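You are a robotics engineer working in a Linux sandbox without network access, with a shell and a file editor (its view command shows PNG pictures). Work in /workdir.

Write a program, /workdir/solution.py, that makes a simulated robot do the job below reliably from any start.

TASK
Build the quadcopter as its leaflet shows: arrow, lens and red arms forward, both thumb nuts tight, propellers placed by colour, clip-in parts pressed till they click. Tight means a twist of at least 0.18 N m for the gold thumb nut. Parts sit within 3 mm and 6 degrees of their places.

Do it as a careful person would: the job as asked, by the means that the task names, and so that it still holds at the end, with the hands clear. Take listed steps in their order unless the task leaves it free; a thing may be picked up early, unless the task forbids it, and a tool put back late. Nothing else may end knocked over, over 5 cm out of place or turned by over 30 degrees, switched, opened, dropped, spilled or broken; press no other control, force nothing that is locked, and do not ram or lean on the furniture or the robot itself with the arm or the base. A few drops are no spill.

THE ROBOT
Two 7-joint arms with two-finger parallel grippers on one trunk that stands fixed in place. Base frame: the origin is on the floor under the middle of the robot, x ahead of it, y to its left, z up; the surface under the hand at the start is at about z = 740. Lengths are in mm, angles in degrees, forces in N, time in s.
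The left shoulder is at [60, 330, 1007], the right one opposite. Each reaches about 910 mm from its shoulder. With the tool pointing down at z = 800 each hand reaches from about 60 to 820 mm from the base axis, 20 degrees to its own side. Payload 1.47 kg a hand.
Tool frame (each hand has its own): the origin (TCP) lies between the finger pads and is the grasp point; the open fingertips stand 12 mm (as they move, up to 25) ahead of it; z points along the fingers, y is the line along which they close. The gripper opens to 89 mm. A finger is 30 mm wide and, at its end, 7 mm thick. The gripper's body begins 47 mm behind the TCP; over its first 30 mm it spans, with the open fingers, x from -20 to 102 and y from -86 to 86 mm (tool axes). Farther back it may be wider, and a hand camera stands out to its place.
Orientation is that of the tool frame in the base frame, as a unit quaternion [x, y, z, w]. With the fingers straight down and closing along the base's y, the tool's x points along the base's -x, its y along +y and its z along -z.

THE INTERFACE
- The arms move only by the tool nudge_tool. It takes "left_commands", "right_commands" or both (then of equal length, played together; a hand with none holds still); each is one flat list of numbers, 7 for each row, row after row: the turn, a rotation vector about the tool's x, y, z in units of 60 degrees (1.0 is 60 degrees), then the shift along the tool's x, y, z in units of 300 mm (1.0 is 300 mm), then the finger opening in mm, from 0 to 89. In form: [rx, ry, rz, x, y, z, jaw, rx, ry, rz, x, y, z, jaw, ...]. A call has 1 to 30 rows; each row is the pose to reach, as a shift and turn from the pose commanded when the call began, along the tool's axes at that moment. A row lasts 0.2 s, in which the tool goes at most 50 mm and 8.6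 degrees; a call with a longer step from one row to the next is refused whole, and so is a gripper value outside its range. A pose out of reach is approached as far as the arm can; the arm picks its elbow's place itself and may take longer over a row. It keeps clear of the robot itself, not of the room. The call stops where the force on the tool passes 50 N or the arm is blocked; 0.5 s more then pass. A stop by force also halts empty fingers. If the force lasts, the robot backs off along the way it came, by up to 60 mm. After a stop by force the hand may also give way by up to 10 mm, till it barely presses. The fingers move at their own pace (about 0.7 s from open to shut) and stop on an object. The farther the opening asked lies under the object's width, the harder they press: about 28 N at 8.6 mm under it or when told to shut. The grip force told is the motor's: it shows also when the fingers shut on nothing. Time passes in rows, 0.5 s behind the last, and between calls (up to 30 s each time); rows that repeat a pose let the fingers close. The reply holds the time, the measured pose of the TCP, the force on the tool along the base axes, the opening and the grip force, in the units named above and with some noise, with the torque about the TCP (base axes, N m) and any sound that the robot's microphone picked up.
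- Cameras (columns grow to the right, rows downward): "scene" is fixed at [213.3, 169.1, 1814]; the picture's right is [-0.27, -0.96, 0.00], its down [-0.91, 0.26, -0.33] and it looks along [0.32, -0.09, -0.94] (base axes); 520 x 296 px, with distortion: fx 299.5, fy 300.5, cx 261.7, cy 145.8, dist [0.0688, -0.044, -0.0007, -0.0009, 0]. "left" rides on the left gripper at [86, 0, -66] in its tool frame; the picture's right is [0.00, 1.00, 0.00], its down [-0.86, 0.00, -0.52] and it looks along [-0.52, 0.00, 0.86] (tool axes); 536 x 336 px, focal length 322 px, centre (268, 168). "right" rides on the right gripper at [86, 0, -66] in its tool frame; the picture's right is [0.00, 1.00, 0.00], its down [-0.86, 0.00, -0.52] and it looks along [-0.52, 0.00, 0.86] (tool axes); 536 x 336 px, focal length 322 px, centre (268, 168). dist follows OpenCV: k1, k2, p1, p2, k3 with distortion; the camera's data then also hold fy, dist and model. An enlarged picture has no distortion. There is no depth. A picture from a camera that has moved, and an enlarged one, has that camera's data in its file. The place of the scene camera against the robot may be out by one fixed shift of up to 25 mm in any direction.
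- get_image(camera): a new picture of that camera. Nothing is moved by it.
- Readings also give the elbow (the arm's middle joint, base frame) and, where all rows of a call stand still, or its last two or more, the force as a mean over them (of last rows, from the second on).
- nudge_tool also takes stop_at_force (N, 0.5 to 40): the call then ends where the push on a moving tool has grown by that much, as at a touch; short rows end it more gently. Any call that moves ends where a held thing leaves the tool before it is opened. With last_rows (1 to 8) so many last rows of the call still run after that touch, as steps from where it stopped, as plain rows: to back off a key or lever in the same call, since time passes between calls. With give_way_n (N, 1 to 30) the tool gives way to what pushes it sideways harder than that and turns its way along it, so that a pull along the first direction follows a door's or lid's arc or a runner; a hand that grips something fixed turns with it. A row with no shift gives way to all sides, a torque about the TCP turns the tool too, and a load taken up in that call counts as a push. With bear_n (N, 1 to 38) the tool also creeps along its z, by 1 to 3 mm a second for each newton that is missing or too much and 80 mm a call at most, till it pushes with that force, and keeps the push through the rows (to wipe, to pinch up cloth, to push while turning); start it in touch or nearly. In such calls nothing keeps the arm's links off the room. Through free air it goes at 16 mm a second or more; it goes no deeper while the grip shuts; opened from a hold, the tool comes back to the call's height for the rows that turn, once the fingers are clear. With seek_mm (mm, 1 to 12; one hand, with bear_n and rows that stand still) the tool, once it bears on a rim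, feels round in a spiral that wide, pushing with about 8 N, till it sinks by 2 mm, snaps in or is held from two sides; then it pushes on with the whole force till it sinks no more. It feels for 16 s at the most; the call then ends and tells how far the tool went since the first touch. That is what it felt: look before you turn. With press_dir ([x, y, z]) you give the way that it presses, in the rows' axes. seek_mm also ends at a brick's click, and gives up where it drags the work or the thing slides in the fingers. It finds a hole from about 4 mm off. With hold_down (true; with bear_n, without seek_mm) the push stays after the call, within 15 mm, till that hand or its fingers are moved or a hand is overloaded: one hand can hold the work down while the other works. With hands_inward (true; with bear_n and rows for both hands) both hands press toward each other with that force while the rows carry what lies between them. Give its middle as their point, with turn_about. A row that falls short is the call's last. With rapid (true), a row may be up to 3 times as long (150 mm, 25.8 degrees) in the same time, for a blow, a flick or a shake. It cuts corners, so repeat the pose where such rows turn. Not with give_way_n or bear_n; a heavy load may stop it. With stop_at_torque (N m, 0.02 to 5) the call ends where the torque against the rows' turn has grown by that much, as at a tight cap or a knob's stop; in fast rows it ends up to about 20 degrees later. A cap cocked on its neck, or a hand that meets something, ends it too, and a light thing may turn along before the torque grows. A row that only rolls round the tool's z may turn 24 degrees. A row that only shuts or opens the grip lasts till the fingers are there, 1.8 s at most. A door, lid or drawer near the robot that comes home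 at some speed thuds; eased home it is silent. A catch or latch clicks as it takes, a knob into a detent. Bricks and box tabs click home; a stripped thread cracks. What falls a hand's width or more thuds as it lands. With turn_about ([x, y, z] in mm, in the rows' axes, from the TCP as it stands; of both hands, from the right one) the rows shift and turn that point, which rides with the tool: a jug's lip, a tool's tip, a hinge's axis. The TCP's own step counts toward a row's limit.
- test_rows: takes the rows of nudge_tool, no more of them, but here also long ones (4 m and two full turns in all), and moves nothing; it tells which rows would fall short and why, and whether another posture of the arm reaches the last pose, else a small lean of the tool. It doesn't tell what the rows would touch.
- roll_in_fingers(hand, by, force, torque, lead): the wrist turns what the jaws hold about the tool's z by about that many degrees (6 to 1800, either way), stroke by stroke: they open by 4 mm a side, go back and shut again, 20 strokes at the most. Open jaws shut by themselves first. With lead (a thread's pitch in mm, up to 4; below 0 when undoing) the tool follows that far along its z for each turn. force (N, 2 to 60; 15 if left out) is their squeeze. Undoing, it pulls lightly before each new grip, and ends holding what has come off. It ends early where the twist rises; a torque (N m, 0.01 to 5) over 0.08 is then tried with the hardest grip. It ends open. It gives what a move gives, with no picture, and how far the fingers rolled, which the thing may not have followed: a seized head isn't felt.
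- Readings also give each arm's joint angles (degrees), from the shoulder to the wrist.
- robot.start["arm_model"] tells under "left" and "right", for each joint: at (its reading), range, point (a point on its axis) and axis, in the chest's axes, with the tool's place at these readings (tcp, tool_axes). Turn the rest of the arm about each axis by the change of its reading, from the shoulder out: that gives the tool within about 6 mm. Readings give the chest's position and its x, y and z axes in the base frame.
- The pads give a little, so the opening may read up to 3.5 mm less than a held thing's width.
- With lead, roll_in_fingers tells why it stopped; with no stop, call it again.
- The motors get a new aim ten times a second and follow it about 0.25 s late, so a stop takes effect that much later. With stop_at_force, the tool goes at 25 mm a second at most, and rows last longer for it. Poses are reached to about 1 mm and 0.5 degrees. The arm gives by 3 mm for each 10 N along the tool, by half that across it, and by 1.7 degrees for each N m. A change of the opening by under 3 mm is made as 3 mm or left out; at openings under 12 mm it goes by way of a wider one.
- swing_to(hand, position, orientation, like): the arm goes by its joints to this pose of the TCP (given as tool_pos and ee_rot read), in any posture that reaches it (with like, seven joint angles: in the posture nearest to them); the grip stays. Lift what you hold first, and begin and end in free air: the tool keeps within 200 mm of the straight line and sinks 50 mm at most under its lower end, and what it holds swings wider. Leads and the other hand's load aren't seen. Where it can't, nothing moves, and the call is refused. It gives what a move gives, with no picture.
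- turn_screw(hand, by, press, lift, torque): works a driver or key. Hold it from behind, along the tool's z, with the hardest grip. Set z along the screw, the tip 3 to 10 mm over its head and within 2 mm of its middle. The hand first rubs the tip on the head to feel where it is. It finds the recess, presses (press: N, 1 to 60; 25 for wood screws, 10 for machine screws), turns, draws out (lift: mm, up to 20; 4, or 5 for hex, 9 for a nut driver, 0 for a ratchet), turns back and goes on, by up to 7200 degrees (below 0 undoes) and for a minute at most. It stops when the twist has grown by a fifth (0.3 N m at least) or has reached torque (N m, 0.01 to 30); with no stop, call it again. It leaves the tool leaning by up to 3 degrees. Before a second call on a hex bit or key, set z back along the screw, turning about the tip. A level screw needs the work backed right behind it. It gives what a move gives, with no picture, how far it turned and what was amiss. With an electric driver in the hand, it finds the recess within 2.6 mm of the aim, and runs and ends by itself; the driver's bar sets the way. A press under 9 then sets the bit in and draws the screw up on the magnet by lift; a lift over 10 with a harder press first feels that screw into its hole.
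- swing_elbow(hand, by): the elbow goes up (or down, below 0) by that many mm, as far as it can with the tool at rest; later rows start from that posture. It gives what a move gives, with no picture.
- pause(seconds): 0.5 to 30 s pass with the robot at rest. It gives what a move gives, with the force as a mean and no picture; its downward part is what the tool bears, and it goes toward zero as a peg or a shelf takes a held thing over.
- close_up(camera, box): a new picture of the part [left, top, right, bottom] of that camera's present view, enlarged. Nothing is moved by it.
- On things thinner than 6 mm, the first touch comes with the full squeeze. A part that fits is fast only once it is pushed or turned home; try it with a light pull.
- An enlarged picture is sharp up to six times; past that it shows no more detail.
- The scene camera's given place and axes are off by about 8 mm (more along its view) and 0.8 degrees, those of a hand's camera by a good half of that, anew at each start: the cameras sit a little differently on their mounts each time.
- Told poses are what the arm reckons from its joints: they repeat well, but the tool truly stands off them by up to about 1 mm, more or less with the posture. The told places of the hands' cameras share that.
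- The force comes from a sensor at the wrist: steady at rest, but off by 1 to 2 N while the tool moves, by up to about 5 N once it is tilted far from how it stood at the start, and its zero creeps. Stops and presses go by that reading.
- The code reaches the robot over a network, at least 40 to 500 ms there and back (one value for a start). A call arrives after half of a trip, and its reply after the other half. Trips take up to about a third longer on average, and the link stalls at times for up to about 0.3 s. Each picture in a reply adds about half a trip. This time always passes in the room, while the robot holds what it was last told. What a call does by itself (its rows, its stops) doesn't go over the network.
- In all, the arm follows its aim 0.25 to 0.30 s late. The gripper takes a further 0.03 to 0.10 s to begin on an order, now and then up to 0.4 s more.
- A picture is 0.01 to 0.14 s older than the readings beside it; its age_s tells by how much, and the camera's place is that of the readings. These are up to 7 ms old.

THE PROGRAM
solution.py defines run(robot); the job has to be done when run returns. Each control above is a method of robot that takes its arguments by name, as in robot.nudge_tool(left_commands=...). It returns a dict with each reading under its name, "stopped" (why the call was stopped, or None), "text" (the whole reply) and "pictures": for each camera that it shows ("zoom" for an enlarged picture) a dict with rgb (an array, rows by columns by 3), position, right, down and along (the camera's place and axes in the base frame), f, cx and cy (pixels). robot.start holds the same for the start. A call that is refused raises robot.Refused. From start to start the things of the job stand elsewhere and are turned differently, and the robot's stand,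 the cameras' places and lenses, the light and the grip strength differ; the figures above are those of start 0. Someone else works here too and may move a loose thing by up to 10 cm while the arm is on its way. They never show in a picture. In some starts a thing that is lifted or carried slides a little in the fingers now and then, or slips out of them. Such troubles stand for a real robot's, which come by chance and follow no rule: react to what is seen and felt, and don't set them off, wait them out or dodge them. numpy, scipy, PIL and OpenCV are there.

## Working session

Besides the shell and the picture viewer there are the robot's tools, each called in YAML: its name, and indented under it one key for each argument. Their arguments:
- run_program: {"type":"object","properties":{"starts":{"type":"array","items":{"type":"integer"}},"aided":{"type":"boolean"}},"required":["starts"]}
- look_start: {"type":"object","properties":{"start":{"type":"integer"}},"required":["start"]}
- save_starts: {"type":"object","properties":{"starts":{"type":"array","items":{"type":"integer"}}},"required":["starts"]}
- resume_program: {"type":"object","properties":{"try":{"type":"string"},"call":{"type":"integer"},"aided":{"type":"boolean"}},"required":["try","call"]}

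Start 0 reads:
time: 0.0
left_tool_pos: [437.0, 152.1, 1021.4]
left_ee_rot: [0.001, 1.0, 0.0, 0.001]
left_ft_force: [0.0, 0.0, 0.0]
left_torque: [0.0, 0.0, 0.0]
left_opening: 88.8
left_grip_force: 0.1
left_joint angles: [39.9, -12.2, -13.3, 120.5, -3.0, 71.3, -152.3]
left_elbow: [58.2, 347.2, 1304.0]
right_tool_pos: [403.9, -225.7, 1091.5]
right_ee_rot: [0.0, 1.0, 0.0, 0.0]
right_ft_force: [0.0, 0.0, 0.0]
right_torque: [0.0, 0.0, 0.0]
right_opening: 88.8
right_grip_force: 0.1
right_joint angles: [78.9, -36.3, -43.7, 117.6, -24.2, 90.3, -138.8]
right_elbow: [67.9, -476.9, 1265.9]
chest position: [0.1, 0.0, 1007.0]
chest axes: [[1.0, 0.0004, 0.0], [-0.0004, 1.0, 0.0], [0.0, 0.0, 1.0]]
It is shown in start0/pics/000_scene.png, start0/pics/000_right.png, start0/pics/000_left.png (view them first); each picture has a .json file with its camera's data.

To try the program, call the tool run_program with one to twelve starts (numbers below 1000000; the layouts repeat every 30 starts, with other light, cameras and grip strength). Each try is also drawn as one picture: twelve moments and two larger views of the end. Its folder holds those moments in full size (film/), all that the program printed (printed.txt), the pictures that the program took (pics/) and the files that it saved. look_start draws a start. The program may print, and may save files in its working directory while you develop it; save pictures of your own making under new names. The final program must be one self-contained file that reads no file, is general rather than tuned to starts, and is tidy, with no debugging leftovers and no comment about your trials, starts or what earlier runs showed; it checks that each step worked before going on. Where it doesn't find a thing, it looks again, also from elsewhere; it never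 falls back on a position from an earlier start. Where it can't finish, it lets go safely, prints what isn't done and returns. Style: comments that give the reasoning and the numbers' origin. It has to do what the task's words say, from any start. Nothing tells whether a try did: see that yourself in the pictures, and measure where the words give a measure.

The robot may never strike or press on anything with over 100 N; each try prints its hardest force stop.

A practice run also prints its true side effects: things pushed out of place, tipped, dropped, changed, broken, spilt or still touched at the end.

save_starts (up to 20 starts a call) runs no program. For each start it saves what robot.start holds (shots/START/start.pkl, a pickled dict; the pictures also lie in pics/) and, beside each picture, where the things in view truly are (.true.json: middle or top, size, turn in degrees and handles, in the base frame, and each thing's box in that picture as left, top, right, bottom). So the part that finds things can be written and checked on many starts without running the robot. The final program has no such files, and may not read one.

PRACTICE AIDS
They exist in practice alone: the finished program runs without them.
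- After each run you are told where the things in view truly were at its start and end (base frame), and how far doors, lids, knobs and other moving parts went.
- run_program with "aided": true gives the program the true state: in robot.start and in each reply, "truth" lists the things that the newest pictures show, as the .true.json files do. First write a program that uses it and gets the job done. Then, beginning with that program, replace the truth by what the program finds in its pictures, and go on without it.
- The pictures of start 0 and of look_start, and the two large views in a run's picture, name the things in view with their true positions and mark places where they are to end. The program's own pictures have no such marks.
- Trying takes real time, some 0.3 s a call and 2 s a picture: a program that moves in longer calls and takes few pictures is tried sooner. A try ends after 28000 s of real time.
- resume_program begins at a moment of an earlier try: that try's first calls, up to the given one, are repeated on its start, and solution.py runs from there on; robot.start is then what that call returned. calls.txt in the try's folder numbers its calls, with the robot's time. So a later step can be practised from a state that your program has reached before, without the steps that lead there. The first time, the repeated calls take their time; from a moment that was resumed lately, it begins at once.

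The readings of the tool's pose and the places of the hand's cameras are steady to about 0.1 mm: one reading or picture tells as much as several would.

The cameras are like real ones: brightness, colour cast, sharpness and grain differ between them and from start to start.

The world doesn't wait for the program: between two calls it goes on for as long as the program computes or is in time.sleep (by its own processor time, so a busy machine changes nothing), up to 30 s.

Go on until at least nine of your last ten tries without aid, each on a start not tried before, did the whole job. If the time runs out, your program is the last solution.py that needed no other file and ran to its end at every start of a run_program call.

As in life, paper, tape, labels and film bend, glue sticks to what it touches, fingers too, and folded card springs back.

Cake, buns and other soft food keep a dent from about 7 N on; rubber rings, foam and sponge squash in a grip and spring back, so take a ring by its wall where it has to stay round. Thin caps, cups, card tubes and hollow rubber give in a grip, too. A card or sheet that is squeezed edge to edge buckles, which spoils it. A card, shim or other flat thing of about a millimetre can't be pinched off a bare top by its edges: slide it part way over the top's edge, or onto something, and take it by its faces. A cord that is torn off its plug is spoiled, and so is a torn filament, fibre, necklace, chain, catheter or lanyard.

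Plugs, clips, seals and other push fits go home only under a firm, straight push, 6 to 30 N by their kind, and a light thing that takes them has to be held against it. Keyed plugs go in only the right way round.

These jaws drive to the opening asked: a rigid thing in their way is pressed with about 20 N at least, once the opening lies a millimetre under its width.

```bash
cd /workdir; ls -laR . | head -50; for f in start0/pics/*.json; do echo $f; cat $f; echo; done; nproc; free -g; python3 -c "import sys, numpy, scipy, cv2; print(sys.version, numpy.__version__, scipy.__version__, cv2.__version__)"
```

```text
.:
total 16
drwxr-xr-x  4 agent agent 4096 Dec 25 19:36 .
drwxr-xr-x 22 root  root  4096 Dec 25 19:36 ..
drwxr-xr-x  2 agent agent 4096 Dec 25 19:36 pics
drwxr-xr-x  3 agent agent 4096 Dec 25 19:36 start0

./pics:
total 8
drwxr-xr-x 2 agent agent 4096 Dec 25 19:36 .
drwxr-xr-x 4 agent agent 4096 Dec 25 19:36 ..

./start0:
total 12
drwxr-xr-x 3 agent agent 4096 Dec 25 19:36 .
drwxr-xr-x 4 agent agent 4096 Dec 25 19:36 ..
drwxr-xr-x 2 agent agent 4096 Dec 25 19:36 pics

./start0/pics:
total 820
drwxr-xr-x 2 agent agent   4096 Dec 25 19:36 .
drwxr-xr-x 3 agent agent   4096 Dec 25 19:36 ..
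-rw-r--r-- 1 agent agent    195 Jan  1  1970 000_left.json
-rw-r--r-- 1 agent agent 274514 Jan  1  1970 000_left.png
-rw-r--r-- 1 agent agent    194 Jan  1  1970 000_right.json
-rw-r--r-- 1 agent agent 271599 Jan  1  1970 000_right.png
-rw-r--r-- 1 agent agent    276 Jan  1  1970 000_scene.json
-rw-r--r-- 1 agent agent 263018 Jan  1  1970 000_scene.png
start0/pics/000_left.json
{"position": [349.0, 152.9, 1088.4], "right": [0.0017, 1.0, -0.0011], "down": [0.8545, -0.0009, 0.5194], "along": [0.5194, -0.0018, -0.8545], "f": 321.7, "cx": 268.0, "cy": 168.0, "age_s": 0.042}
start0/pics/000_right.json
{"position": [316.1, -225.4, 1158.3], "right": [-0.001, 1.0, -0.0004], "down": [0.8553, 0.0011, 0.5181], "along": [0.5181, 0.0001, -0.8553], "f": 321.7, "cx": 268.0, "cy": 168.0, "age_s": 0.039}
start0/pics/000_scene.json
{"position": [213.3, 169.1, 1814.0], "right": [-0.2728, -0.9621, 0.0], "down": [-0.9068, 0.2571, -0.3341], "along": [0.3214, -0.0911, -0.9425], "f": 299.5, "cx": 261.7, "cy": 145.8, "fy": 300.5, "dist": [0.0688, -0.044, -0.0007, -0.0009, 0], "model": "radial", "age_s": 0.092}
2
               total        used        free      shared  buff/cache   available
Mem:               3           0           3           0           0           3
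Swap:              0           0           0
3.13.15 (main, Aug  5 2026, 12:25:43) [GCC 15.3.0] 2.3.5 1.16.1 4.12.0
```

View /workdir/start0/pics/000_scene.png

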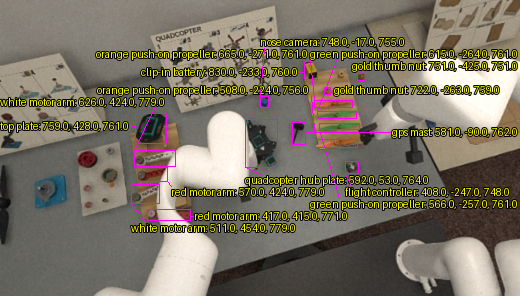

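View /workdir/start0/pics/000_right.png

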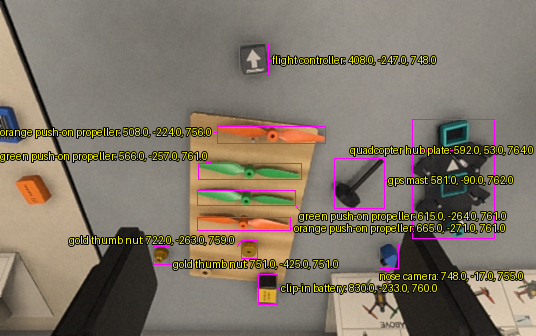

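View /workdir/start0/pics/000_left.png

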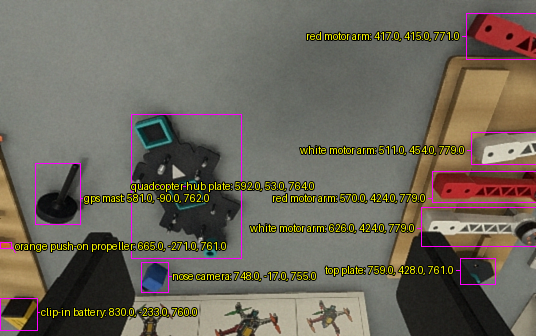

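save_starts:
  starts: [0,1,2,3,4,5,6,7,8,9,10,11,12,13,14,15,16,17,18,19]

```text
shots/0: start.pkl, pics/000_scene.true.json, pics/000_right.true.json, pics/000_left.true.json
shots/1: start.pkl, pics/000_scene.true.json, pics/000_right.true.json, pics/000_left.true.json
shots/2: start.pkl, pics/000_scene.true.json, pics/000_right.true.json, pics/000_left.true.json
shots/3: start.pkl, pics/000_scene.true.json, pics/000_right.true.json, pics/000_left.true.json
shots/4: start.pkl, pics/000_scene.true.json, pics/000_right.true.json, pics/000_left.true.json
shots/5: start.pkl, pics/000_scene.true.json, pics/000_right.true.json, pics/000_left.true.json
shots/6: start.pkl, pics/000_scene.true.json, pics/000_right.true.json, pics/000_left.true.json
shots/7: start.pkl, pics/000_scene.true.json, pics/000_right.true.json, pics/000_left.true.json
shots/8: start.pkl, pics/000_scene.true.json, pics/000_right.true.json, pics/000_left.true.json
shots/9: start.pkl, pics/000_scene.true.json, pics/000_right.true.json, pics/000_left.true.json
shots/10: start.pkl, pics/000_scene.true.json, pics/000_right.true.json, pics/000_left.true.json
shots/11: start.pkl, pics/000_scene.true.json, pics/000_right.true.json, pics/000_left.true.json
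shots/12: start.pkl, pics/000_scene.true.json, pics/000_right.true.json, pics/000_left.true.json
shots/13: start.pkl, pics/000_scene.true.json, pics/000_right.true.json, pics/000_left.true.json
shots/14: start.pkl, pics/000_scene.true.json, pics/000_right.true.json, pics/000_left.true.json
shots/15: start.pkl, pics/000_scene.true.json, pics/000_right.true.json, pics/000_left.true.json
shots/16: start.pkl, pics/000_scene.true.json, pics/000_right.true.json, pics/000_left.true.json
shots/17: start.pkl, pics/000_scene.true.json, pics/000_right.true.json, pics/000_left.true.json
shots/18: start.pkl, pics/000_scene.true.json, pics/000_right.true.json, pics/000_left.true.json
shots/19: start.pkl, pics/000_scene.true.json, pics/000_right.true.json, pics/000_left.true.json
```

look_start:
  start: 1

```text
time: 0.0
left_tool_pos: [462.7, 5.7, 1049.8]
left_ee_rot: [-0.001, 1.0, 0.0, 0.0]
left_ft_force: [0.0, 0.0, 0.0]
left_torque: [0.0, 0.0, 0.0]
left_opening: 88.8
left_grip_force: 0.1
left_joint angles: [28.9, 7.6, 10.8, 94.3, -1.4, 78.3, -140.1]
left_elbow: [134.0, 278.0, 1290.9]
right_tool_pos: [464.9, -402.7, 1010.5]
right_ee_rot: [0.001, 1.0, 0.0, 0.001]
right_ft_force: [0.0, 0.0, 0.0]
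right_torque: [0.0, 0.0, 0.0]
right_opening: 88.8
right_grip_force: 0.0
right_joint angles: [-64.4, -19.8, 47.8, 122.7, 15.4, 71.4, 156.8]
right_elbow: [66.0, -253.1, 1294.9]
chest position: [0.1, -0.0, 1007.0]
chest axes: [[1.0, 0.0, 0.0], [0.0, 1.0, 0.0], [0.0, 0.0, 1.0]]
pictures: runs/002_start1/pics/000_scene.png, runs/002_start1/pics/000_right.png, runs/002_start1/pics/000_left.png
```

```bash
cd /workdir; ls shots/0 shots/0/pics; cat shots/0/pics/000_scene.true.json; echo; python3 -c "
import pickle
s=pickle.load(open('shots/0/start.pkl','rb'))
for k,v in s.items():
    if k=='pictures':
        for c,p in v.items(): print(c,{a:(b if a!='rgb' else b.shape) for a,b in p.items()})
    else: print(k,repr(v))
"
```

```text
shots/0:
pics
start.pkl

shots/0/pics:
000_left.json
000_left.png
000_left.true.json
000_right.json
000_right.png
000_right.true.json
000_scene.json
000_scene.png
000_scene.true.json
{"time_s": 0.0, "things": [{"name": "quadcopter hub plate", "centre": [592.0, 53.0, 764.0], "size": [119.0, 205.0, 47.0], "yaw": 106.0, "tilt": 0, "foot_top_z": [740.0, 787.0], "box": [245, 119, 277, 167]}, {"name": "red motor arm", "centre": [417.0, 415.0, 771.0], "size": [136.0, 32.0, 62.0], "yaw": 73.0, "tilt": 9, "foot_top_z": [730.0, 812.0], "box": [147, 209, 190, 220]}, {"name": "red motor arm", "centre": [570.0, 424.0, 779.0], "size": [136.0, 32.0, 62.0], "yaw": 90.0, "tilt": 0, "foot_top_z": [748.0, 809.0], "box": [137, 167, 167, 181]}, {"name": "white motor arm", "centre": [511.0, 454.0, 779.0], "size": [136.0, 32.0, 62.0], "yaw": 101.0, "tilt": 0, "foot_top_z": [748.0, 809.0], "box": [131, 184, 159, 203]}, {"name": "white motor arm", "centre": [626.0, 424.0, 779.0], "size": [136.0, 32.0, 62.0], "yaw": 90.0, "tilt": 0, "foot_top_z": [748.0, 809.0], "box": [134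, 150, 175, 166]}, {"name": "top plate", "centre": [759.0, 428.0, 761.0], "size": [92.0, 136.0, 14.0], "yaw": 69.0, "tilt": 12, "foot_top_z": [738.0, 785.0], "box": [135, 113, 166, 143]}, {"name": "orange push-on propeller", "centre": [508.0, -224.0, 756.0], "size": [18.0, 152.0, 15.0], "yaw": 172.0, "tilt": 6, "foot_top_z": [742.0, 771.0], "box": [315, 139, 357, 147]}, {"name": "green push-on propeller", "centre": [615.0, -264.0, 761.0], "size": [18.0, 152.0, 15.0], "yaw": -8.0, "tilt": 0, "foot_top_z": [754.0, 769.0], "box": [317, 111, 356, 118]}, {"name": "orange push-on propeller", "centre": [665.0, -271.0, 761.0], "size": [18.0, 152.0, 15.0], "yaw": -8.0, "tilt": 0, "foot_top_z": [754.0, 769.0], "box": [314, 100, 352, 107]}, {"name": "green push-on propeller", "centre": [566.0, -257.0, 761.0], "size": [18.0, 152.0, 15.0], "yaw": -8.0, "tilt": 0, "foot_top_z": [754.0, 769.0], "box": [319, 123, 359, 129]}, {"name": "flight controller", "centre": [408.0, -247.0, 748.0], "size": [32.0, 32.0, 16.0], "yaw": 96.0, "tilt": 0, "foot_top_z": [740.0, 756.0], "box": [345, 161, 358, 173]}, {"name": "gold thumb nut", "centre": [722.0, -263.0, 759.0], "size": [26.0, 26.0, 22.0], "yaw": 96.0, "tilt": 0, "foot_top_z": [748.0, 770.0], "box": [324, 87, 330, 94]}, {"name": "gold thumb nut", "centre": [751.0, -425.0, 751.0], "size": [26.0, 26.0, 22.0], "yaw": 124.0, "tilt": 180, "foot_top_z": [740.0, 762.0], "box": [357, 73, 365, 80]}, {"name": "clip-in battery", "centre": [830.0, -233.0, 760.0], "size": [34.0, 68.0, 26.0], "yaw": -92.0, "tilt": 13, "foot_top_z": [740.0, 781.0], "box": [304, 61, 317, 79]}, {"name": "nose camera", "centre": [748.0, -17.0, 755.0], "size": [26.0, 32.0, 30.0], "yaw": -136.0, "tilt": 0, "foot_top_z": [740.0, 770.0], "box": [260, 96, 268, 107]}, {"name": "gps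 mast", "centre": [581.0, -90.0, 762.0], "size": [44.0, 44.0, 85.0], "yaw": 146.0, "tilt": 90, "foot_top_z": [740.0, 784.0], "box": [292, 122, 305, 144]}]}
stopped None
text 'time: 0.0\nleft_tool_pos: [437.0, 152.1, 1021.4]\nleft_ee_rot: [0.001, 1.0, 0.0, 0.001]\nleft_ft_force: [0.0, 0.0, 0.0]\nleft_torque: [0.0, 0.0, 0.0]\nleft_opening: 88.8\nleft_grip_force: 0.1\nleft_joint angles: [39.9, -12.2, -13.3, 120.5, -3.0, 71.3, -152.3]\nleft_elbow: [58.2, 347.2, 1304.0]\nright_tool_pos: [403.9, -225.7, 1091.5]\nright_ee_rot: [0.0, 1.0, 0.0, 0.0]\nright_ft_force: [0.0, 0.0, 0.0]\nright_torque: [0.0, 0.0, 0.0]\nright_opening: 88.8\nright_grip_force: 0.1\nright_joint angles: [78.9, -36.3, -43.7, 117.6, -24.2, 90.3, -138.8]\nright_elbow: [67.9, -476.9, 1265.9]\nchest position: [0.1, 0.0, 1007.0]\nchest axes: [[1.0, 0.0004, 0.0], [-0.0004, 1.0, 0.0], [0.0, 0.0, 1.0]]'
time 0.0
left_tool_pos [437.0, 152.1, 1021.4]
left_ee_rot [0.001, 1.0, 0.0, 0.001]
left_ft_force [0.0, 0.0, 0.0]
left_torque [0.0, 0.0, 0.0]
left_opening 88.8
left_grip_force 0.1
left_joint angles [39.9, -12.2, -13.3, 120.5, -3.0, 71.3, -152.3]
left_elbow [58.2, 347.2, 1304.0]
right_tool_pos [403.9, -225.7, 1091.5]
right_ee_rot [0.0, 1.0, 0.0, 0.0]
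right_ft_force [0.0, 0.0, 0.0]
right_torque [0.0, 0.0, 0.0]
right_opening 88.8
right_grip_force 0.1
right_joint angles [78.9, -36.3, -43.7, 117.6, -24.2, 90.3, -138.8]
right_elbow [67.9, -476.9, 1265.9]
chest position [0.1, 0.0, 1007.0]
chest axes [[1.0, 0.0004, 0.0], [-0.0004, 1.0, 0.0], [0.0, 0.0, 1.0]]
scene {'position': array([ 213.3,  169.1, 1814. ]), 'right': array([-0.2728, -0.9621,  0.    ]), 'down': array([-0.9068,  0.2571, -0.3341]), 'along': array([ 0.3214, -0.0911, -0.9425]), 'f': 299.5, 'cx': 261.7, 'cy': 145.8, 'fy': 300.5, 'dist': array([ 0.0688, -0.044 , -0.0007, -0.0009,  0.    ]), 'model': 'radial', 'age_s': 0.092, 'rgb': (296, 520, 3)}
right {'position': array([ 316.1, -225.4, 1158.3]), 'right': array([-1.e-03,  1.e+00, -4.e-04]), 'down': array([0.8553, 0.0011, 0.5181]), 'along': array([ 5.181e-01,  1.000e-04, -8.553e-01]), 'f': 321.7, 'cx': 268.0, 'cy': 168.0, 'age_s': 0.039, 'rgb': (336, 536, 3)}
left {'position': array([ 349. ,  152.9, 1088.4]), 'right': array([ 0.0017,  1.    , -0.0011]), 'down': array([ 0.8545, -0.0009,  0.5194]), 'along': array([ 0.5194, -0.0018, -0.8545]), 'f': 321.7, 'cx': 268.0, 'cy': 168.0, 'age_s': 0.042, 'rgb': (336, 536, 3)}
arm_model {'left': {'at': [39.92, -12.23, -13.33, 120.54, -2.98, 71.28, -152.3], 'range': [[-175.0, 175.0], [-116.0, 118.0], [-175.0, 175.0], [-3.0, 181.0], [-175.0, 175.0], [-95.0, 178.0], [-175.0, 175.0]], 'point': [[60.0, 330.0, 0.0], [60.0, 330.0, 0.0], [12.4, 369.8, 286.3], [58.4, 347.1, 297.2], [369.2, 187.6, 261.2], [369.2, 187.6, 261.2], [436.6, 152.0, 164.4]], 'axis': [[0.0, 0.0, -1.0], [0.6418, 0.7669, 0.0], [0.1625, -0.136, -0.9773], [0.4516, 0.8909, -0.0489], [-0.8381, 0.4424, 0.3191], [0.467, 0.8843, 0.0005], [-0.002, 0.0005, 1.0]], 'slides': [False, False, False, False, False, False, False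], 'tcp': [436.9, 151.9, 14.6], 'tool_axes': [[-1.0, 0.0024, -0.002], [0.0024, 1.0, -0.0005], [0.002, -0.0005, -1.0]]}, 'right': {'at': [78.94, -36.33, -43.72, 117.62, -24.17, 90.31, -138.83], 'range': [[-175.0, 175.0], [-116.0, 118.0], [-175.0, 175.0], [-3.0, 181.0], [-175.0, 175.0], [-95.0, 178.0], [-175.0, 175.0]], 'point': [[60.0, -330.0, 0.0], [60.0, -330.0, 0.0], [26.7, -500.3, 236.1], [68.2, -477.3, 258.5], [346.6, -276.0, 331.2], [346.6, -276.0, 331.2], [403.8, -225.9, 234.2]], 'axis': [[0.0, 0.0, 1.0], [-0.9814, 0.1918, 0.0], [-0.1136, -0.5814, 0.8057], [-0.6024, 0.6851, 0.4094], [0.7527, 0.6584, 0.0057], [-0.6584, 0.7527, 0.0001], [0.0002, 0.0003, -1.0]], 'slides': [False, False, False, False, False, False, False], 'tcp': [403.8, -225.8, 84.4], 'tool_axes': [[-1.0, -0.0001, -0.0002], [-0.0001, 1.0, 0.0003], [0.0002, 0.0003, -1.0]]}}
```

View /workdir/runs/002_start1/pics/000_scene.png

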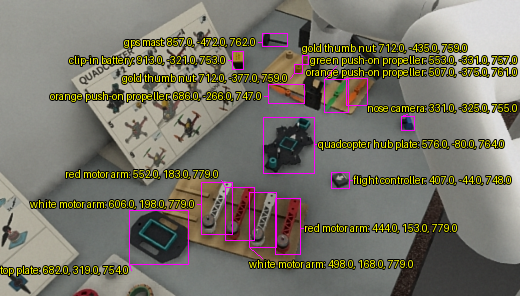

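save_starts:
  starts: [20,21,22,23,24,25,26,27,28,29,30,31,32,33,34,35,36,37,38,39]

```text
shots/20: start.pkl, pics/000_scene.true.json, pics/000_right.true.json, pics/000_left.true.json
shots/21: start.pkl, pics/000_scene.true.json, pics/000_right.true.json, pics/000_left.true.json
shots/22: start.pkl, pics/000_scene.true.json, pics/000_right.true.json, pics/000_left.true.json
shots/23: start.pkl, pics/000_scene.true.json, pics/000_right.true.json, pics/000_left.true.json
shots/24: start.pkl, pics/000_scene.true.json, pics/000_right.true.json, pics/000_left.true.json
shots/25: start.pkl, pics/000_scene.true.json, pics/000_right.true.json, pics/000_left.true.json
shots/26: start.pkl, pics/000_scene.true.json, pics/000_right.true.json, pics/000_left.true.json
shots/27: start.pkl, pics/000_scene.true.json, pics/000_right.true.json, pics/000_left.true.json
shots/28: start.pkl, pics/000_scene.true.json, pics/000_right.true.json, pics/000_left.true.json
shots/29: start.pkl, pics/000_scene.true.json, pics/000_right.true.json, pics/000_left.true.json
shots/30: start.pkl, pics/000_scene.true.json, pics/000_right.true.json, pics/000_left.true.json
shots/31: start.pkl, pics/000_scene.true.json, pics/000_right.true.json, pics/000_left.true.json
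shots/32: start.pkl, pics/000_scene.true.json, pics/000_right.true.json, pics/000_left.true.json
shots/33: start.pkl, pics/000_scene.true.json, pics/000_right.true.json, pics/000_left.true.json
shots/34: start.pkl, pics/000_scene.true.json, pics/000_right.true.json, pics/000_left.true.json
shots/35: start.pkl, pics/000_scene.true.json, pics/000_right.true.json, pics/000_left.true.json
shots/36: start.pkl, pics/000_scene.true.json, pics/000_right.true.json, pics/000_left.true.json
shots/37: start.pkl, pics/000_scene.true.json, pics/000_right.true.json, pics/000_left.true.json
shots/38: start.pkl, pics/000_scene.true.json, pics/000_right.true.json, pics/000_left.true.json
shots/39: start.pkl, pics/000_scene.true.json, pics/000_right.true.json, pics/000_left.true.json
```

```bash
cd /workdir; mkdir -p tools view; cat > tools/truth.py <<'E'
import json,glob,pickle
def truth(s):
    out={}
    things=[]
    for c in ('scene','left','right'):
        try: d=json.load(open(f'/workdir/shots/{s}/pics/000_{c}.true.json'))
        except FileNotFoundError: continue
        for t in d['things']:
            k=(t['name'],tuple(t['centre']))
            if k not in out: out[k]=t
    return list(out.values())
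if __name__=='__main__':
    import sys
    for s in sys.argv[1:]:
        print('---',s)
        st=pickle.load(open(f'/workdir/shots/{s}/start.pkl','rb'))
        p=st['pictures']['scene']
        print(p['position'],p['along'],p['f'],p['rgb'].shape,st['left_tool_pos'],st['right_tool_pos'],st['chest position'])
        for t in sorted(truth(s),key=lambda t:t['name']):
            print('  %-26s'%t['name'],t['centre'],'yaw',t['yaw'],'tilt',t['tilt'],t['foot_top_z'],t['size'],{k:v for k,v in t.items() if k not in('name','centre','yaw','tilt','foot_top_z','size','box')})
E
python3 tools/truth.py 1 2 3 4 5 6 7 8 9 30 31
```

```text
--- 1
[ 224.8  573.4 1543. ] [ 0.3689 -0.5727 -0.7321] 394.6 (296, 520, 3) [462.7, 5.7, 1049.8] [464.9, -402.7, 1010.5] [0.1, -0.0, 1007.0]
  clip-in battery            [913.0, -321.0, 753.0] yaw 35.0 tilt 0 [740.0, 766.0] [34.0, 68.0, 26.0] {}
  flight controller          [407.0, -44.0, 748.0] yaw -32.0 tilt 0 [740.0, 756.0] [32.0, 32.0, 16.0] {}
  gold thumb nut             [712.0, -377.0, 759.0] yaw 90.0 tilt 0 [748.0, 770.0] [26.0, 26.0, 22.0] {}
  gold thumb nut             [712.0, -435.0, 759.0] yaw 90.0 tilt 0 [748.0, 770.0] [26.0, 26.0, 22.0] {}
  gps mast                   [857.0, -472.0, 762.0] yaw -167.0 tilt 90 [740.0, 784.0] [44.0, 44.0, 85.0] {}
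  green push-on propeller    [607.0, -375.0, 761.0] yaw 0.0 tilt 0 [754.0, 769.0] [18.0, 152.0, 15.0] {}
  green push-on propeller    [553.0, -331.0, 757.0] yaw -180.0 tilt 11 [738.0, 776.0] [18.0, 152.0, 15.0] {}
  nose camera                [331.0, -325.0, 755.0] yaw -61.0 tilt 0 [740.0, 770.0] [26.0, 32.0, 30.0] {}
  orange push-on propeller   [507.0, -375.0, 761.0] yaw 0.0 tilt 0 [754.0, 769.0] [18.0, 152.0, 15.0] {}
  orange push-on propeller   [686.0, -266.0, 747.0] yaw -95.0 tilt 0 [740.0, 755.0] [18.0, 152.0, 15.0] {}
  quadcopter hub plate       [576.0, -80.0, 764.0] yaw -178.0 tilt 0 [740.0, 787.0] [119.0, 205.0, 47.0] {}
  red motor arm              [444.0, 153.0, 779.0] yaw 106.0 tilt 0 [748.0, 809.0] [136.0, 32.0, 62.0] {}
  red motor arm              [552.0, 183.0, 779.0] yaw 106.0 tilt 0 [748.0, 809.0] [136.0, 32.0, 62.0] {}
  top plate                  [682.0, 319.0, 754.0] yaw -88.0 tilt 7 [739.0, 768.0] [92.0, 136.0, 14.0] {}
  white motor arm            [498.0, 168.0, 779.0] yaw 106.0 tilt 0 [748.0, 809.0] [136.0, 32.0, 62.0] {}
  white motor arm            [606.0, 198.0, 779.0] yaw 106.0 tilt 0 [748.0, 809.0] [136.0, 32.0, 62.0] {}
--- 2
[ 273.2   34.2 1831.2] [ 0.2896 -0.0709 -0.9545] 362.6 (296, 520, 3) [462.6, -13.9, 991.4] [409.3, -370.5, 1028.3] [-0.0, -0.1, 1007.0]
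  clip-in battery            [743.0, -248.0, 758.0] yaw -51.0 tilt 9 [740.0, 776.0] [34.0, 68.0, 26.0] {}
  flight controller          [480.0, -427.0, 753.0] yaw 82.0 tilt 19 [740.0, 767.0] [32.0, 32.0, 16.0] {}
  gold thumb nut             [715.0, -331.0, 759.0] yaw 22.0 tilt 0 [748.0, 770.0] [26.0, 26.0, 22.0] {}
  gold thumb nut             [714.0, -440.0, 759.0] yaw 163.0 tilt 0 [748.0, 770.0] [26.0, 26.0, 22.0] {}
  gps mast                   [732.0, -536.0, 762.0] yaw 41.0 tilt 90 [740.0, 784.0] [44.0, 44.0, 85.0] {}
  green push-on propeller    [601.0, -238.0, 748.0] yaw -173.0 tilt 176 [736.0, 760.0] [18.0, 152.0, 15.0] {}
  green push-on propeller    [567.0, -351.0, 761.0] yaw -2.0 tilt 0 [754.0, 769.0] [18.0, 152.0, 15.0] {}
  nose camera                [769.0, -57.0, 755.0] yaw -177.0 tilt 0 [740.0, 770.0] [26.0, 32.0, 30.0] {}
  orange push-on propeller   [442.0, -326.0, 748.0] yaw -42.0 tilt 1 [738.0, 757.0] [18.0, 152.0, 15.0] {}
  orange push-on propeller   [667.0, -355.0, 761.0] yaw -2.0 tilt 0 [754.0, 769.0] [18.0, 152.0, 15.0] {}
  quadcopter hub plate       [475.0, -100.0, 764.0] yaw 176.0 tilt 0 [740.0, 787.0] [119.0, 205.0, 47.0] {}
  red motor arm              [416.0, 162.0, 766.0] yaw 99.0 tilt 5 [730.0, 803.0] [136.0, 32.0, 62.0] {}
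  red motor arm              [654.0, 271.0, 779.0] yaw 88.0 tilt 0 [748.0, 809.0] [136.0, 32.0, 62.0] {}
  top plate                  [821.0, 298.0, 763.0] yaw 105.0 tilt 0 [756.0, 770.0] [92.0, 136.0, 14.0] {}
  white motor arm            [622.0, 313.0, 770.0] yaw 93.0 tilt 1 [737.0, 802.0] [136.0, 32.0, 62.0] {}
  white motor arm            [710.0, 269.0, 779.0] yaw 88.0 tilt 0 [748.0, 809.0] [136.0, 32.0, 62.0] {}
--- 3
[ 340.3  244.5 1805.4] [ 0.2731 -0.1937 -0.9423] 345.8 (296, 520, 3) [433.0, 163.0, 1048.1] [452.7, -322.3, 1015.8] [0.0, 0.0, 1007.1]
  clip-in battery            [489.0, -281.0, 761.0] yaw -100.0 tilt 0 [748.0, 774.0] [34.0, 68.0, 26.0] {}
  flight controller          [760.0, -397.0, 748.0] yaw -77.0 tilt 0 [740.0, 756.0] [32.0, 32.0, 16.0] {}
  gold thumb nut             [721.0, -222.0, 759.0] yaw 147.0 tilt 0 [748.0, 770.0] [26.0, 26.0, 22.0] {}
  gold thumb nut             [712.0, -285.0, 759.0] yaw 90.0 tilt 0 [748.0, 770.0] [26.0, 26.0, 22.0] {}
  gps mast                   [894.0, -214.0, 762.0] yaw 70.0 tilt 90 [740.0, 784.0] [44.0, 44.0, 85.0] {}
  green push-on propeller    [607.0, -225.0, 761.0] yaw 0.0 tilt 0 [754.0, 769.0] [18.0, 152.0, 15.0] {}
  green push-on propeller    [557.0, -225.0, 761.0] yaw 0.0 tilt 0 [754.0, 769.0] [18.0, 152.0, 15.0] {}
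  nose camera                [739.0, -106.0, 754.0] yaw -34.0 tilt 55 [732.0, 775.0] [26.0, 32.0, 30.0] {}
  orange push-on propeller   [427.0, -184.0, 747.0] yaw 44.0 tilt 0 [740.0, 755.0] [18.0, 152.0, 15.0] {}
  orange push-on propeller   [657.0, -225.0, 761.0] yaw 0.0 tilt 0 [754.0, 769.0] [18.0, 152.0, 15.0] {}
  quadcopter hub plate       [622.0, 68.0, 764.0] yaw -20.0 tilt 0 [740.0, 787.0] [119.0, 205.0, 47.0] {}
  red motor arm              [484.0, 324.0, 766.0] yaw 97.0 tilt 5 [730.0, 803.0] [136.0, 32.0, 62.0] {}
  red motor arm              [686.0, 400.0, 779.0] yaw 95.0 tilt 0 [748.0, 809.0] [136.0, 32.0, 62.0] {}
  top plate                  [849.0, 452.0, 763.0] yaw 20.0 tilt 0 [756.0, 770.0] [92.0, 136.0, 14.0] {}
  white motor arm            [600.0, 224.0, 766.0] yaw 2.0 tilt 5 [730.0, 803.0] [136.0, 32.0, 62.0] {}
  white motor arm            [741.0, 405.0, 779.0] yaw 95.0 tilt 0 [748.0, 809.0] [136.0, 32.0, 62.0] {}
--- 4
[ 107.2   19.9 2091.9] [ 0.3907 -0.0396 -0.9197] 394.6 (296, 520, 3) [457.6, 68.8, 996.1] [527.6, -399.8, 987.8] [-0.2, -0.0, 1006.9]
  clip-in battery            [870.0, -339.0, 758.0] yaw -163.0 tilt 10 [740.0, 775.0] [34.0, 68.0, 26.0] {}
  flight controller          [526.0, -22.0, 748.0] yaw 112.0 tilt 0 [740.0, 756.0] [32.0, 32.0, 16.0] {}
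  gold thumb nut             [745.0, -273.0, 759.0] yaw -47.0 tilt 0 [748.0, 770.0] [26.0, 26.0, 22.0] {}
  gold thumb nut             [775.0, -448.0, 759.0] yaw 18.0 tilt 0 [748.0, 770.0] [26.0, 26.0, 22.0] {}
  gps mast                   [618.0, -178.0, 762.0] yaw -50.0 tilt 90 [740.0, 784.0] [44.0, 44.0, 85.0] {}
  green push-on propeller    [645.0, -360.0, 761.0] yaw -1.0 tilt 0 [754.0, 769.0] [18.0, 152.0, 15.0] {}
  green push-on propeller    [595.0, -359.0, 761.0] yaw -1.0 tilt 0 [754.0, 769.0] [18.0, 152.0, 15.0] {}
  nose camera                [719.0, -130.0, 755.0] yaw -4.0 tilt 0 [740.0, 770.0] [26.0, 32.0, 30.0] {}
  orange push-on propeller   [417.0, -355.0, 747.0] yaw -150.0 tilt 0 [740.0, 755.0] [18.0, 152.0, 15.0] {}
  orange push-on propeller   [695.0, -361.0, 761.0] yaw -1.0 tilt 0 [754.0, 769.0] [18.0, 152.0, 15.0] {}
  quadcopter hub plate       [650.0, 13.0, 764.0] yaw -176.0 tilt 0 [740.0, 787.0] [119.0, 205.0, 47.0] {}
  red motor arm              [389.0, 340.0, 771.0] yaw 6.0 tilt 9 [729.0, 812.0] [136.0, 32.0, 62.0] {}
  red motor arm              [585.0, 317.0, 779.0] yaw 79.0 tilt 0 [748.0, 809.0] [136.0, 32.0, 62.0] {}
  top plate                  [488.0, 104.0, 747.0] yaw 78.0 tilt 0 [740.0, 754.0] [92.0, 136.0, 14.0] {}
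  white motor arm            [530.0, 327.0, 779.0] yaw 79.0 tilt 0 [748.0, 809.0] [136.0, 32.0, 62.0] {}
  white motor arm            [640.0, 306.0, 779.0] yaw 79.0 tilt 0 [748.0, 809.0] [136.0, 32.0, 62.0] {}
--- 5
[  84.4  714.7 1233.4] [ 0.586  -0.631  -0.5083] 394.6 (296, 520, 3) [494.3, 204.2, 995.2] [416.8, -199.3, 1021.9] [-0.1, -0.1, 1007.1]
  clip-in battery            [713.0, -111.0, 753.0] yaw 89.0 tilt 0 [740.0, 766.0] [34.0, 68.0, 26.0] {}
  flight controller          [723.0, 3.0, 748.0] yaw 180.0 tilt 0 [740.0, 756.0] [32.0, 32.0, 16.0] {}
  gold thumb nut             [728.0, -234.0, 759.0] yaw 175.0 tilt 0 [748.0, 770.0] [26.0, 26.0, 22.0] {}
  gold thumb nut             [719.0, -329.0, 759.0] yaw 82.0 tilt 0 [748.0, 770.0] [26.0, 26.0, 22.0] {}
  gps mast                   [569.0, -229.0, 770.0] yaw 154.0 tilt 90 [748.0, 792.0] [44.0, 44.0, 85.0] {}
  green push-on propeller    [623.0, -255.0, 761.0] yaw -8.0 tilt 0 [754.0, 769.0] [18.0, 152.0, 15.0] {}
  green push-on propeller    [561.0, -96.0, 747.0] yaw -101.0 tilt 0 [740.0, 755.0] [18.0, 152.0, 15.0] {}
  nose camera                [702.0, 183.0, 755.0] yaw 82.0 tilt 0 [740.0, 770.0] [26.0, 32.0, 30.0] {}
  orange push-on propeller   [423.0, -123.0, 747.0] yaw -24.0 tilt 0 [740.0, 755.0] [18.0, 152.0, 15.0] {}
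  orange push-on propeller   [673.0, -262.0, 761.0] yaw -8.0 tilt 0 [754.0, 769.0] [18.0, 152.0, 15.0] {}
  quadcopter hub plate       [559.0, 141.0, 764.0] yaw 1.0 tilt 0 [740.0, 787.0] [119.0, 205.0, 47.0] {}
  red motor arm              [352.0, 244.0, 766.0] yaw 105.0 tilt 5 [730.0, 803.0] [136.0, 32.0, 62.0] {}
  red motor arm              [671.0, 425.0, 779.0] yaw 81.0 tilt 0 [748.0, 809.0] [136.0, 32.0, 62.0] {}
  top plate                  [893.0, 432.0, 757.0] yaw -53.0 tilt 9 [737.0, 777.0] [92.0, 136.0, 14.0] {}
  white motor arm            [615.0, 434.0, 779.0] yaw 81.0 tilt 0 [748.0, 809.0] [136.0, 32.0, 62.0] {}
  white motor arm            [709.0, 349.0, 776.0] yaw -97.0 tilt 5 [739.0, 813.0] [136.0, 32.0, 62.0] {}
--- 6
[ 354.3  618.8 1469. ] [ 0.2293 -0.6738 -0.7025] 282.8 (296, 520, 3) [388.0, 55.5, 1074.9] [432.2, -313.6, 1008.6] [-0.1, -0.1, 1006.9]
  clip-in battery            [704.0, -461.0, 753.0] yaw -96.0 tilt 0 [740.0, 766.0] [34.0, 68.0, 26.0] {}
  flight controller          [344.0, -83.0, 748.0] yaw 99.0 tilt 0 [740.0, 756.0] [32.0, 32.0, 16.0] {}
  gold thumb nut             [742.0, -250.0, 759.0] yaw 35.0 tilt 0 [748.0, 770.0] [26.0, 26.0, 22.0] {}
  gold thumb nut             [712.0, -385.0, 759.0] yaw 90.0 tilt 0 [748.0, 770.0] [26.0, 26.0, 22.0] {}
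  gps mast                   [908.0, -265.0, 762.0] yaw 81.0 tilt 90 [740.0, 784.0] [44.0, 44.0, 85.0] {}
  green push-on propeller    [603.0, -202.0, 747.0] yaw -100.0 tilt 0 [740.0, 755.0] [18.0, 152.0, 15.0] {}
  green push-on propeller    [557.0, -325.0, 761.0] yaw 0.0 tilt 0 [754.0, 769.0] [18.0, 152.0, 15.0] {}
  nose camera                [730.0, -142.0, 755.0] yaw -127.0 tilt 0 [740.0, 770.0] [26.0, 32.0, 30.0] {}
  orange push-on propeller   [471.0, -339.0, 749.0] yaw -132.0 tilt 17 [733.0, 766.0] [18.0, 152.0, 15.0] {}
  orange push-on propeller   [657.0, -325.0, 761.0] yaw 0.0 tilt 0 [754.0, 769.0] [18.0, 152.0, 15.0] {}
  quadcopter hub plate       [575.0, -48.0, 764.0] yaw -165.0 tilt 0 [740.0, 787.0] [119.0, 205.0, 47.0] {}
  red motor arm              [421.0, 181.0, 779.0] yaw 97.0 tilt 0 [748.0, 809.0] [136.0, 32.0, 62.0] {}
  red motor arm              [533.0, 195.0, 779.0] yaw 97.0 tilt 0 [748.0, 809.0] [136.0, 32.0, 62.0] {}
  top plate                  [695.0, 300.0, 757.0] yaw -169.0 tilt 8 [740.0, 774.0] [92.0, 136.0, 14.0] {}
  white motor arm            [574.0, 328.0, 770.0] yaw 85.0 tilt 1 [737.0, 802.0] [136.0, 32.0, 62.0] {}
  white motor arm            [582.0, 174.0, 774.0] yaw -83.0 tilt 5 [738.0, 811.0] [136.0, 32.0, 62.0] {}
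--- 7
[ 385.9  132.8 1787.4] [ 0.2213 -0.0632 -0.9732] 358.6 (296, 520, 3) [381.4, 90.0, 1085.7] [402.7, -228.3, 1091.2] [0.1, 0.1, 1007.0]
  clip-in battery            [717.0, -189.0, 761.0] yaw 63.0 tilt 0 [748.0, 774.0] [34.0, 68.0, 26.0] {}
  flight controller          [894.0, -315.0, 748.0] yaw 97.0 tilt 0 [740.0, 756.0] [32.0, 32.0, 16.0] {}
  gold thumb nut             [712.0, -277.0, 759.0] yaw 90.0 tilt 0 [748.0, 770.0] [26.0, 26.0, 22.0] {}
  gold thumb nut             [712.0, -335.0, 759.0] yaw 90.0 tilt 0 [748.0, 770.0] [26.0, 26.0, 22.0] {}
  gps mast                   [787.0, -436.0, 762.0] yaw -1.0 tilt 90 [740.0, 784.0] [44.0, 44.0, 85.0] {}
  green push-on propeller    [607.0, -275.0, 761.0] yaw 0.0 tilt 0 [754.0, 769.0] [18.0, 152.0, 15.0] {}
  green push-on propeller    [578.0, -139.0, 747.0] yaw 83.0 tilt 0 [740.0, 755.0] [18.0, 152.0, 15.0] {}
  nose camera                [745.0, 52.0, 755.0] yaw -108.0 tilt 0 [740.0, 770.0] [26.0, 32.0, 30.0] {}
  orange push-on propeller   [460.0, -167.0, 749.0] yaw 87.0 tilt 97 [738.0, 760.0] [18.0, 152.0, 15.0] {}
  orange push-on propeller   [657.0, -275.0, 761.0] yaw 0.0 tilt 0 [754.0, 769.0] [18.0, 152.0, 15.0] {}
  quadcopter hub plate       [537.0, -11.0, 764.0] yaw 88.0 tilt 0 [740.0, 787.0] [119.0, 205.0, 47.0] {}
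  red motor arm              [458.0, 187.0, 766.0] yaw -105.0 tilt 5 [730.0, 803.0] [136.0, 32.0, 62.0] {}
  red motor arm              [682.0, 338.0, 779.0] yaw 93.0 tilt 0 [748.0, 809.0] [136.0, 32.0, 62.0] {}
  top plate                  [904.0, 347.0, 757.0] yaw -73.0 tilt 8 [739.0, 775.0] [92.0, 136.0, 14.0] {}
  white motor arm            [626.0, 335.0, 779.0] yaw 93.0 tilt 0 [748.0, 809.0] [136.0, 32.0, 62.0] {}
  white motor arm            [738.0, 341.0, 779.0] yaw 93.0 tilt 0 [748.0, 809.0] [136.0, 32.0, 62.0] {}
--- 8
[  -43.8 -1400.2  1787.4] [ 0.3688  0.7403 -0.5621] 394.6 (296, 520, 3) [447.0, 120.0, 984.0] [366.4, -283.0, 1090.0] [0.1, 0.0, 1006.9]
  clip-in battery            [525.0, -483.0, 753.0] yaw -124.0 tilt 0 [740.0, 766.0] [34.0, 68.0, 26.0] {}
  flight controller          [424.0, -289.0, 748.0] yaw 59.0 tilt 0 [740.0, 756.0] [32.0, 32.0, 16.0] {}
  gold thumb nut             [811.0, -296.0, 759.0] yaw 22.0 tilt 0 [748.0, 770.0] [26.0, 26.0, 22.0] {}
  gold thumb nut             [791.0, -367.0, 759.0] yaw 115.0 tilt 0 [748.0, 770.0] [26.0, 26.0, 22.0] {}
  gps mast                   [715.0, -129.0, 762.0] yaw -179.0 tilt 90 [740.0, 784.0] [44.0, 44.0, 85.0] {}
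  green push-on propeller    [612.0, -337.0, 761.0] yaw 0.0 tilt 0 [754.0, 769.0] [18.0, 152.0, 15.0] {}
  green push-on propeller    [562.0, -337.0, 761.0] yaw 0.0 tilt 0 [754.0, 769.0] [18.0, 152.0, 15.0] {}
  nose camera                [611.0, -163.0, 755.0] yaw 149.0 tilt 0 [740.0, 770.0] [26.0, 32.0, 30.0] {}
  orange push-on propeller   [523.0, -271.0, 756.0] yaw 177.0 tilt 0 [748.0, 763.0] [18.0, 152.0, 15.0] {}
  orange push-on propeller   [662.0, -337.0, 761.0] yaw 0.0 tilt 0 [754.0, 769.0] [18.0, 152.0, 15.0] {}
  quadcopter hub plate       [587.0, 9.0, 764.0] yaw -101.0 tilt 0 [740.0, 787.0] [119.0, 205.0, 47.0] {}
  red motor arm              [406.0, 169.0, 766.0] yaw 67.0 tilt 5 [730.0, 803.0] [136.0, 32.0, 62.0] {}
  red motor arm              [624.0, 280.0, 779.0] yaw 90.0 tilt 0 [748.0, 809.0] [136.0, 32.0, 62.0] {}
  top plate                  [803.0, 280.0, 763.0] yaw 124.0 tilt 0 [756.0, 770.0] [92.0, 136.0, 14.0] {}
  white motor arm            [518.0, 378.0, 766.0] yaw -176.0 tilt 5 [730.0, 803.0] [136.0, 32.0, 62.0] {}
  white motor arm            [680.0, 280.0, 779.0] yaw 90.0 tilt 0 [748.0, 809.0] [136.0, 32.0, 62.0] {}
--- 9
[ 144.3  180.6 2140.1] [ 0.3064 -0.0664 -0.9496] 394.6 (296, 520, 3) [433.4, 162.3, 1064.5] [419.5, -195.5, 1072.8] [-0.0, 0.1, 1006.9]
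  clip-in battery            [665.0, -333.0, 753.0] yaw 141.0 tilt 0 [740.0, 766.0] [34.0, 68.0, 26.0] {}
  flight controller          [405.0, -226.0, 748.0] yaw -35.0 tilt 0 [740.0, 756.0] [32.0, 32.0, 16.0] {}
  gold thumb nut             [712.0, -177.0, 759.0] yaw 90.0 tilt 0 [748.0, 770.0] [26.0, 26.0, 22.0] {}
  gold thumb nut             [737.0, -337.0, 751.0] yaw 15.0 tilt 0 [740.0, 762.0] [26.0, 26.0, 22.0] {}
  gps mast                   [664.0, 32.0, 762.0] yaw 163.0 tilt 90 [740.0, 784.0] [44.0, 44.0, 85.0] {}
  green push-on propeller    [594.0, -119.0, 755.0] yaw -179.0 tilt 0 [748.0, 763.0] [18.0, 152.0, 15.0] {}
  green push-on propeller    [557.0, -175.0, 761.0] yaw 0.0 tilt 0 [754.0, 769.0] [18.0, 152.0, 15.0] {}
  nose camera                [382.0, 20.0, 755.0] yaw 130.0 tilt 0 [740.0, 770.0] [26.0, 32.0, 30.0] {}
  orange push-on propeller   [507.0, -175.0, 761.0] yaw 0.0 tilt 0 [754.0, 769.0] [18.0, 152.0, 15.0] {}
  orange push-on propeller   [657.0, -175.0, 761.0] yaw 0.0 tilt 0 [754.0, 769.0] [18.0, 152.0, 15.0] {}
  quadcopter hub plate       [642.0, 201.0, 764.0] yaw 157.0 tilt 0 [740.0, 787.0] [119.0, 205.0, 47.0] {}
  red motor arm              [399.0, 495.0, 766.0] yaw 24.0 tilt 5 [730.0, 803.0] [136.0, 32.0, 62.0] {}
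  red motor arm              [624.0, 430.0, 779.0] yaw 90.0 tilt 0 [748.0, 809.0] [136.0, 32.0, 62.0] {}
  top plate                  [762.0, 430.0, 763.0] yaw 0.0 tilt 0 [756.0, 770.0] [92.0, 136.0, 14.0] {}
  white motor arm            [568.0, 430.0, 779.0] yaw 90.0 tilt 0 [748.0, 809.0] [136.0, 32.0, 62.0] {}
  white motor arm            [680.0, 430.0, 779.0] yaw 90.0 tilt 0 [748.0, 809.0] [136.0, 32.0, 62.0] {}
--- 30
[ 339.4  -11.4 1861.2] [ 0.2423  0.0484 -0.969 ] 394.6 (296, 520, 3) [367.4, 135.5, 1077.2] [399.2, -234.5, 1070.2] [0.1, -0.1, 1007.0]
  clip-in battery            [830.0, -233.0, 760.0] yaw -92.0 tilt 13 [740.0, 781.0] [34.0, 68.0, 26.0] {}
  flight controller          [408.0, -247.0, 748.0] yaw 96.0 tilt 0 [740.0, 756.0] [32.0, 32.0, 16.0] {}
  gold thumb nut             [722.0, -263.0, 759.0] yaw 96.0 tilt 0 [748.0, 770.0] [26.0, 26.0, 22.0] {}
  gold thumb nut             [751.0, -425.0, 751.0] yaw 124.0 tilt 180 [740.0, 762.0] [26.0, 26.0, 22.0] {}
  gps mast                   [581.0, -90.0, 762.0] yaw 146.0 tilt 90 [740.0, 784.0] [44.0, 44.0, 85.0] {}
  green push-on propeller    [615.0, -264.0, 761.0] yaw -8.0 tilt 0 [754.0, 769.0] [18.0, 152.0, 15.0] {}
  green push-on propeller    [566.0, -257.0, 761.0] yaw -8.0 tilt 0 [754.0, 769.0] [18.0, 152.0, 15.0] {}
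  nose camera                [748.0, -17.0, 755.0] yaw -136.0 tilt 0 [740.0, 770.0] [26.0, 32.0, 30.0] {}
  orange push-on propeller   [508.0, -224.0, 756.0] yaw 172.0 tilt 6 [742.0, 771.0] [18.0, 152.0, 15.0] {}
  orange push-on propeller   [665.0, -271.0, 761.0] yaw -8.0 tilt 0 [754.0, 769.0] [18.0, 152.0, 15.0] {}
  quadcopter hub plate       [592.0, 53.0, 764.0] yaw 106.0 tilt 0 [740.0, 787.0] [119.0, 205.0, 47.0] {}
  red motor arm              [417.0, 415.0, 771.0] yaw 73.0 tilt 9 [730.0, 812.0] [136.0, 32.0, 62.0] {}
  red motor arm              [570.0, 424.0, 779.0] yaw 90.0 tilt 0 [748.0, 809.0] [136.0, 32.0, 62.0] {}
  top plate                  [759.0, 428.0, 761.0] yaw 69.0 tilt 12 [738.0, 785.0] [92.0, 136.0, 14.0] {}
  white motor arm            [511.0, 454.0, 779.0] yaw 101.0 tilt 0 [748.0, 809.0] [136.0, 32.0, 62.0] {}
  white motor arm            [626.0, 424.0, 779.0] yaw 90.0 tilt 0 [748.0, 809.0] [136.0, 32.0, 62.0] {}
--- 31
[ 155.4   59.8 2156.7] [ 0.3374 -0.101  -0.9359] 394.6 (296, 520, 3) [462.0, 26.7, 999.9] [370.6, -399.7, 1083.5] [0.0, 0.1, 1007.0]
  clip-in battery            [913.0, -321.0, 753.0] yaw 35.0 tilt 0 [740.0, 766.0] [34.0, 68.0, 26.0] {}
  flight controller          [407.0, -44.0, 748.0] yaw -32.0 tilt 0 [740.0, 756.0] [32.0, 32.0, 16.0] {}
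  gold thumb nut             [712.0, -377.0, 759.0] yaw 90.0 tilt 0 [748.0, 770.0] [26.0, 26.0, 22.0] {}
  gold thumb nut             [712.0, -435.0, 759.0] yaw 90.0 tilt 0 [748.0, 770.0] [26.0, 26.0, 22.0] {}
  gps mast                   [857.0, -472.0, 762.0] yaw -167.0 tilt 90 [740.0, 784.0] [44.0, 44.0, 85.0] {}
  green push-on propeller    [607.0, -375.0, 761.0] yaw 0.0 tilt 0 [754.0, 769.0] [18.0, 152.0, 15.0] {}
  green push-on propeller    [553.0, -331.0, 757.0] yaw -180.0 tilt 11 [738.0, 776.0] [18.0, 152.0, 15.0] {}
  nose camera                [331.0, -325.0, 755.0] yaw -61.0 tilt 0 [740.0, 770.0] [26.0, 32.0, 30.0] {}
  orange push-on propeller   [507.0, -375.0, 761.0] yaw 0.0 tilt 0 [754.0, 769.0] [18.0, 152.0, 15.0] {}
  orange push-on propeller   [686.0, -266.0, 747.0] yaw -95.0 tilt 0 [740.0, 755.0] [18.0, 152.0, 15.0] {}
  quadcopter hub plate       [576.0, -80.0, 764.0] yaw -178.0 tilt 0 [740.0, 787.0] [119.0, 205.0, 47.0] {}
  red motor arm              [444.0, 153.0, 779.0] yaw 106.0 tilt 0 [748.0, 809.0] [136.0, 32.0, 62.0] {}
  red motor arm              [552.0, 183.0, 779.0] yaw 106.0 tilt 0 [748.0, 809.0] [136.0, 32.0, 62.0] {}
  top plate                  [682.0, 319.0, 754.0] yaw -88.0 tilt 7 [739.0, 768.0] [92.0, 136.0, 14.0] {}
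  white motor arm            [498.0, 168.0, 779.0] yaw 106.0 tilt 0 [748.0, 809.0] [136.0, 32.0, 62.0] {}
  white motor arm            [606.0, 198.0, 779.0] yaw 106.0 tilt 0 [748.0, 809.0] [136.0, 32.0, 62.0] {}
```

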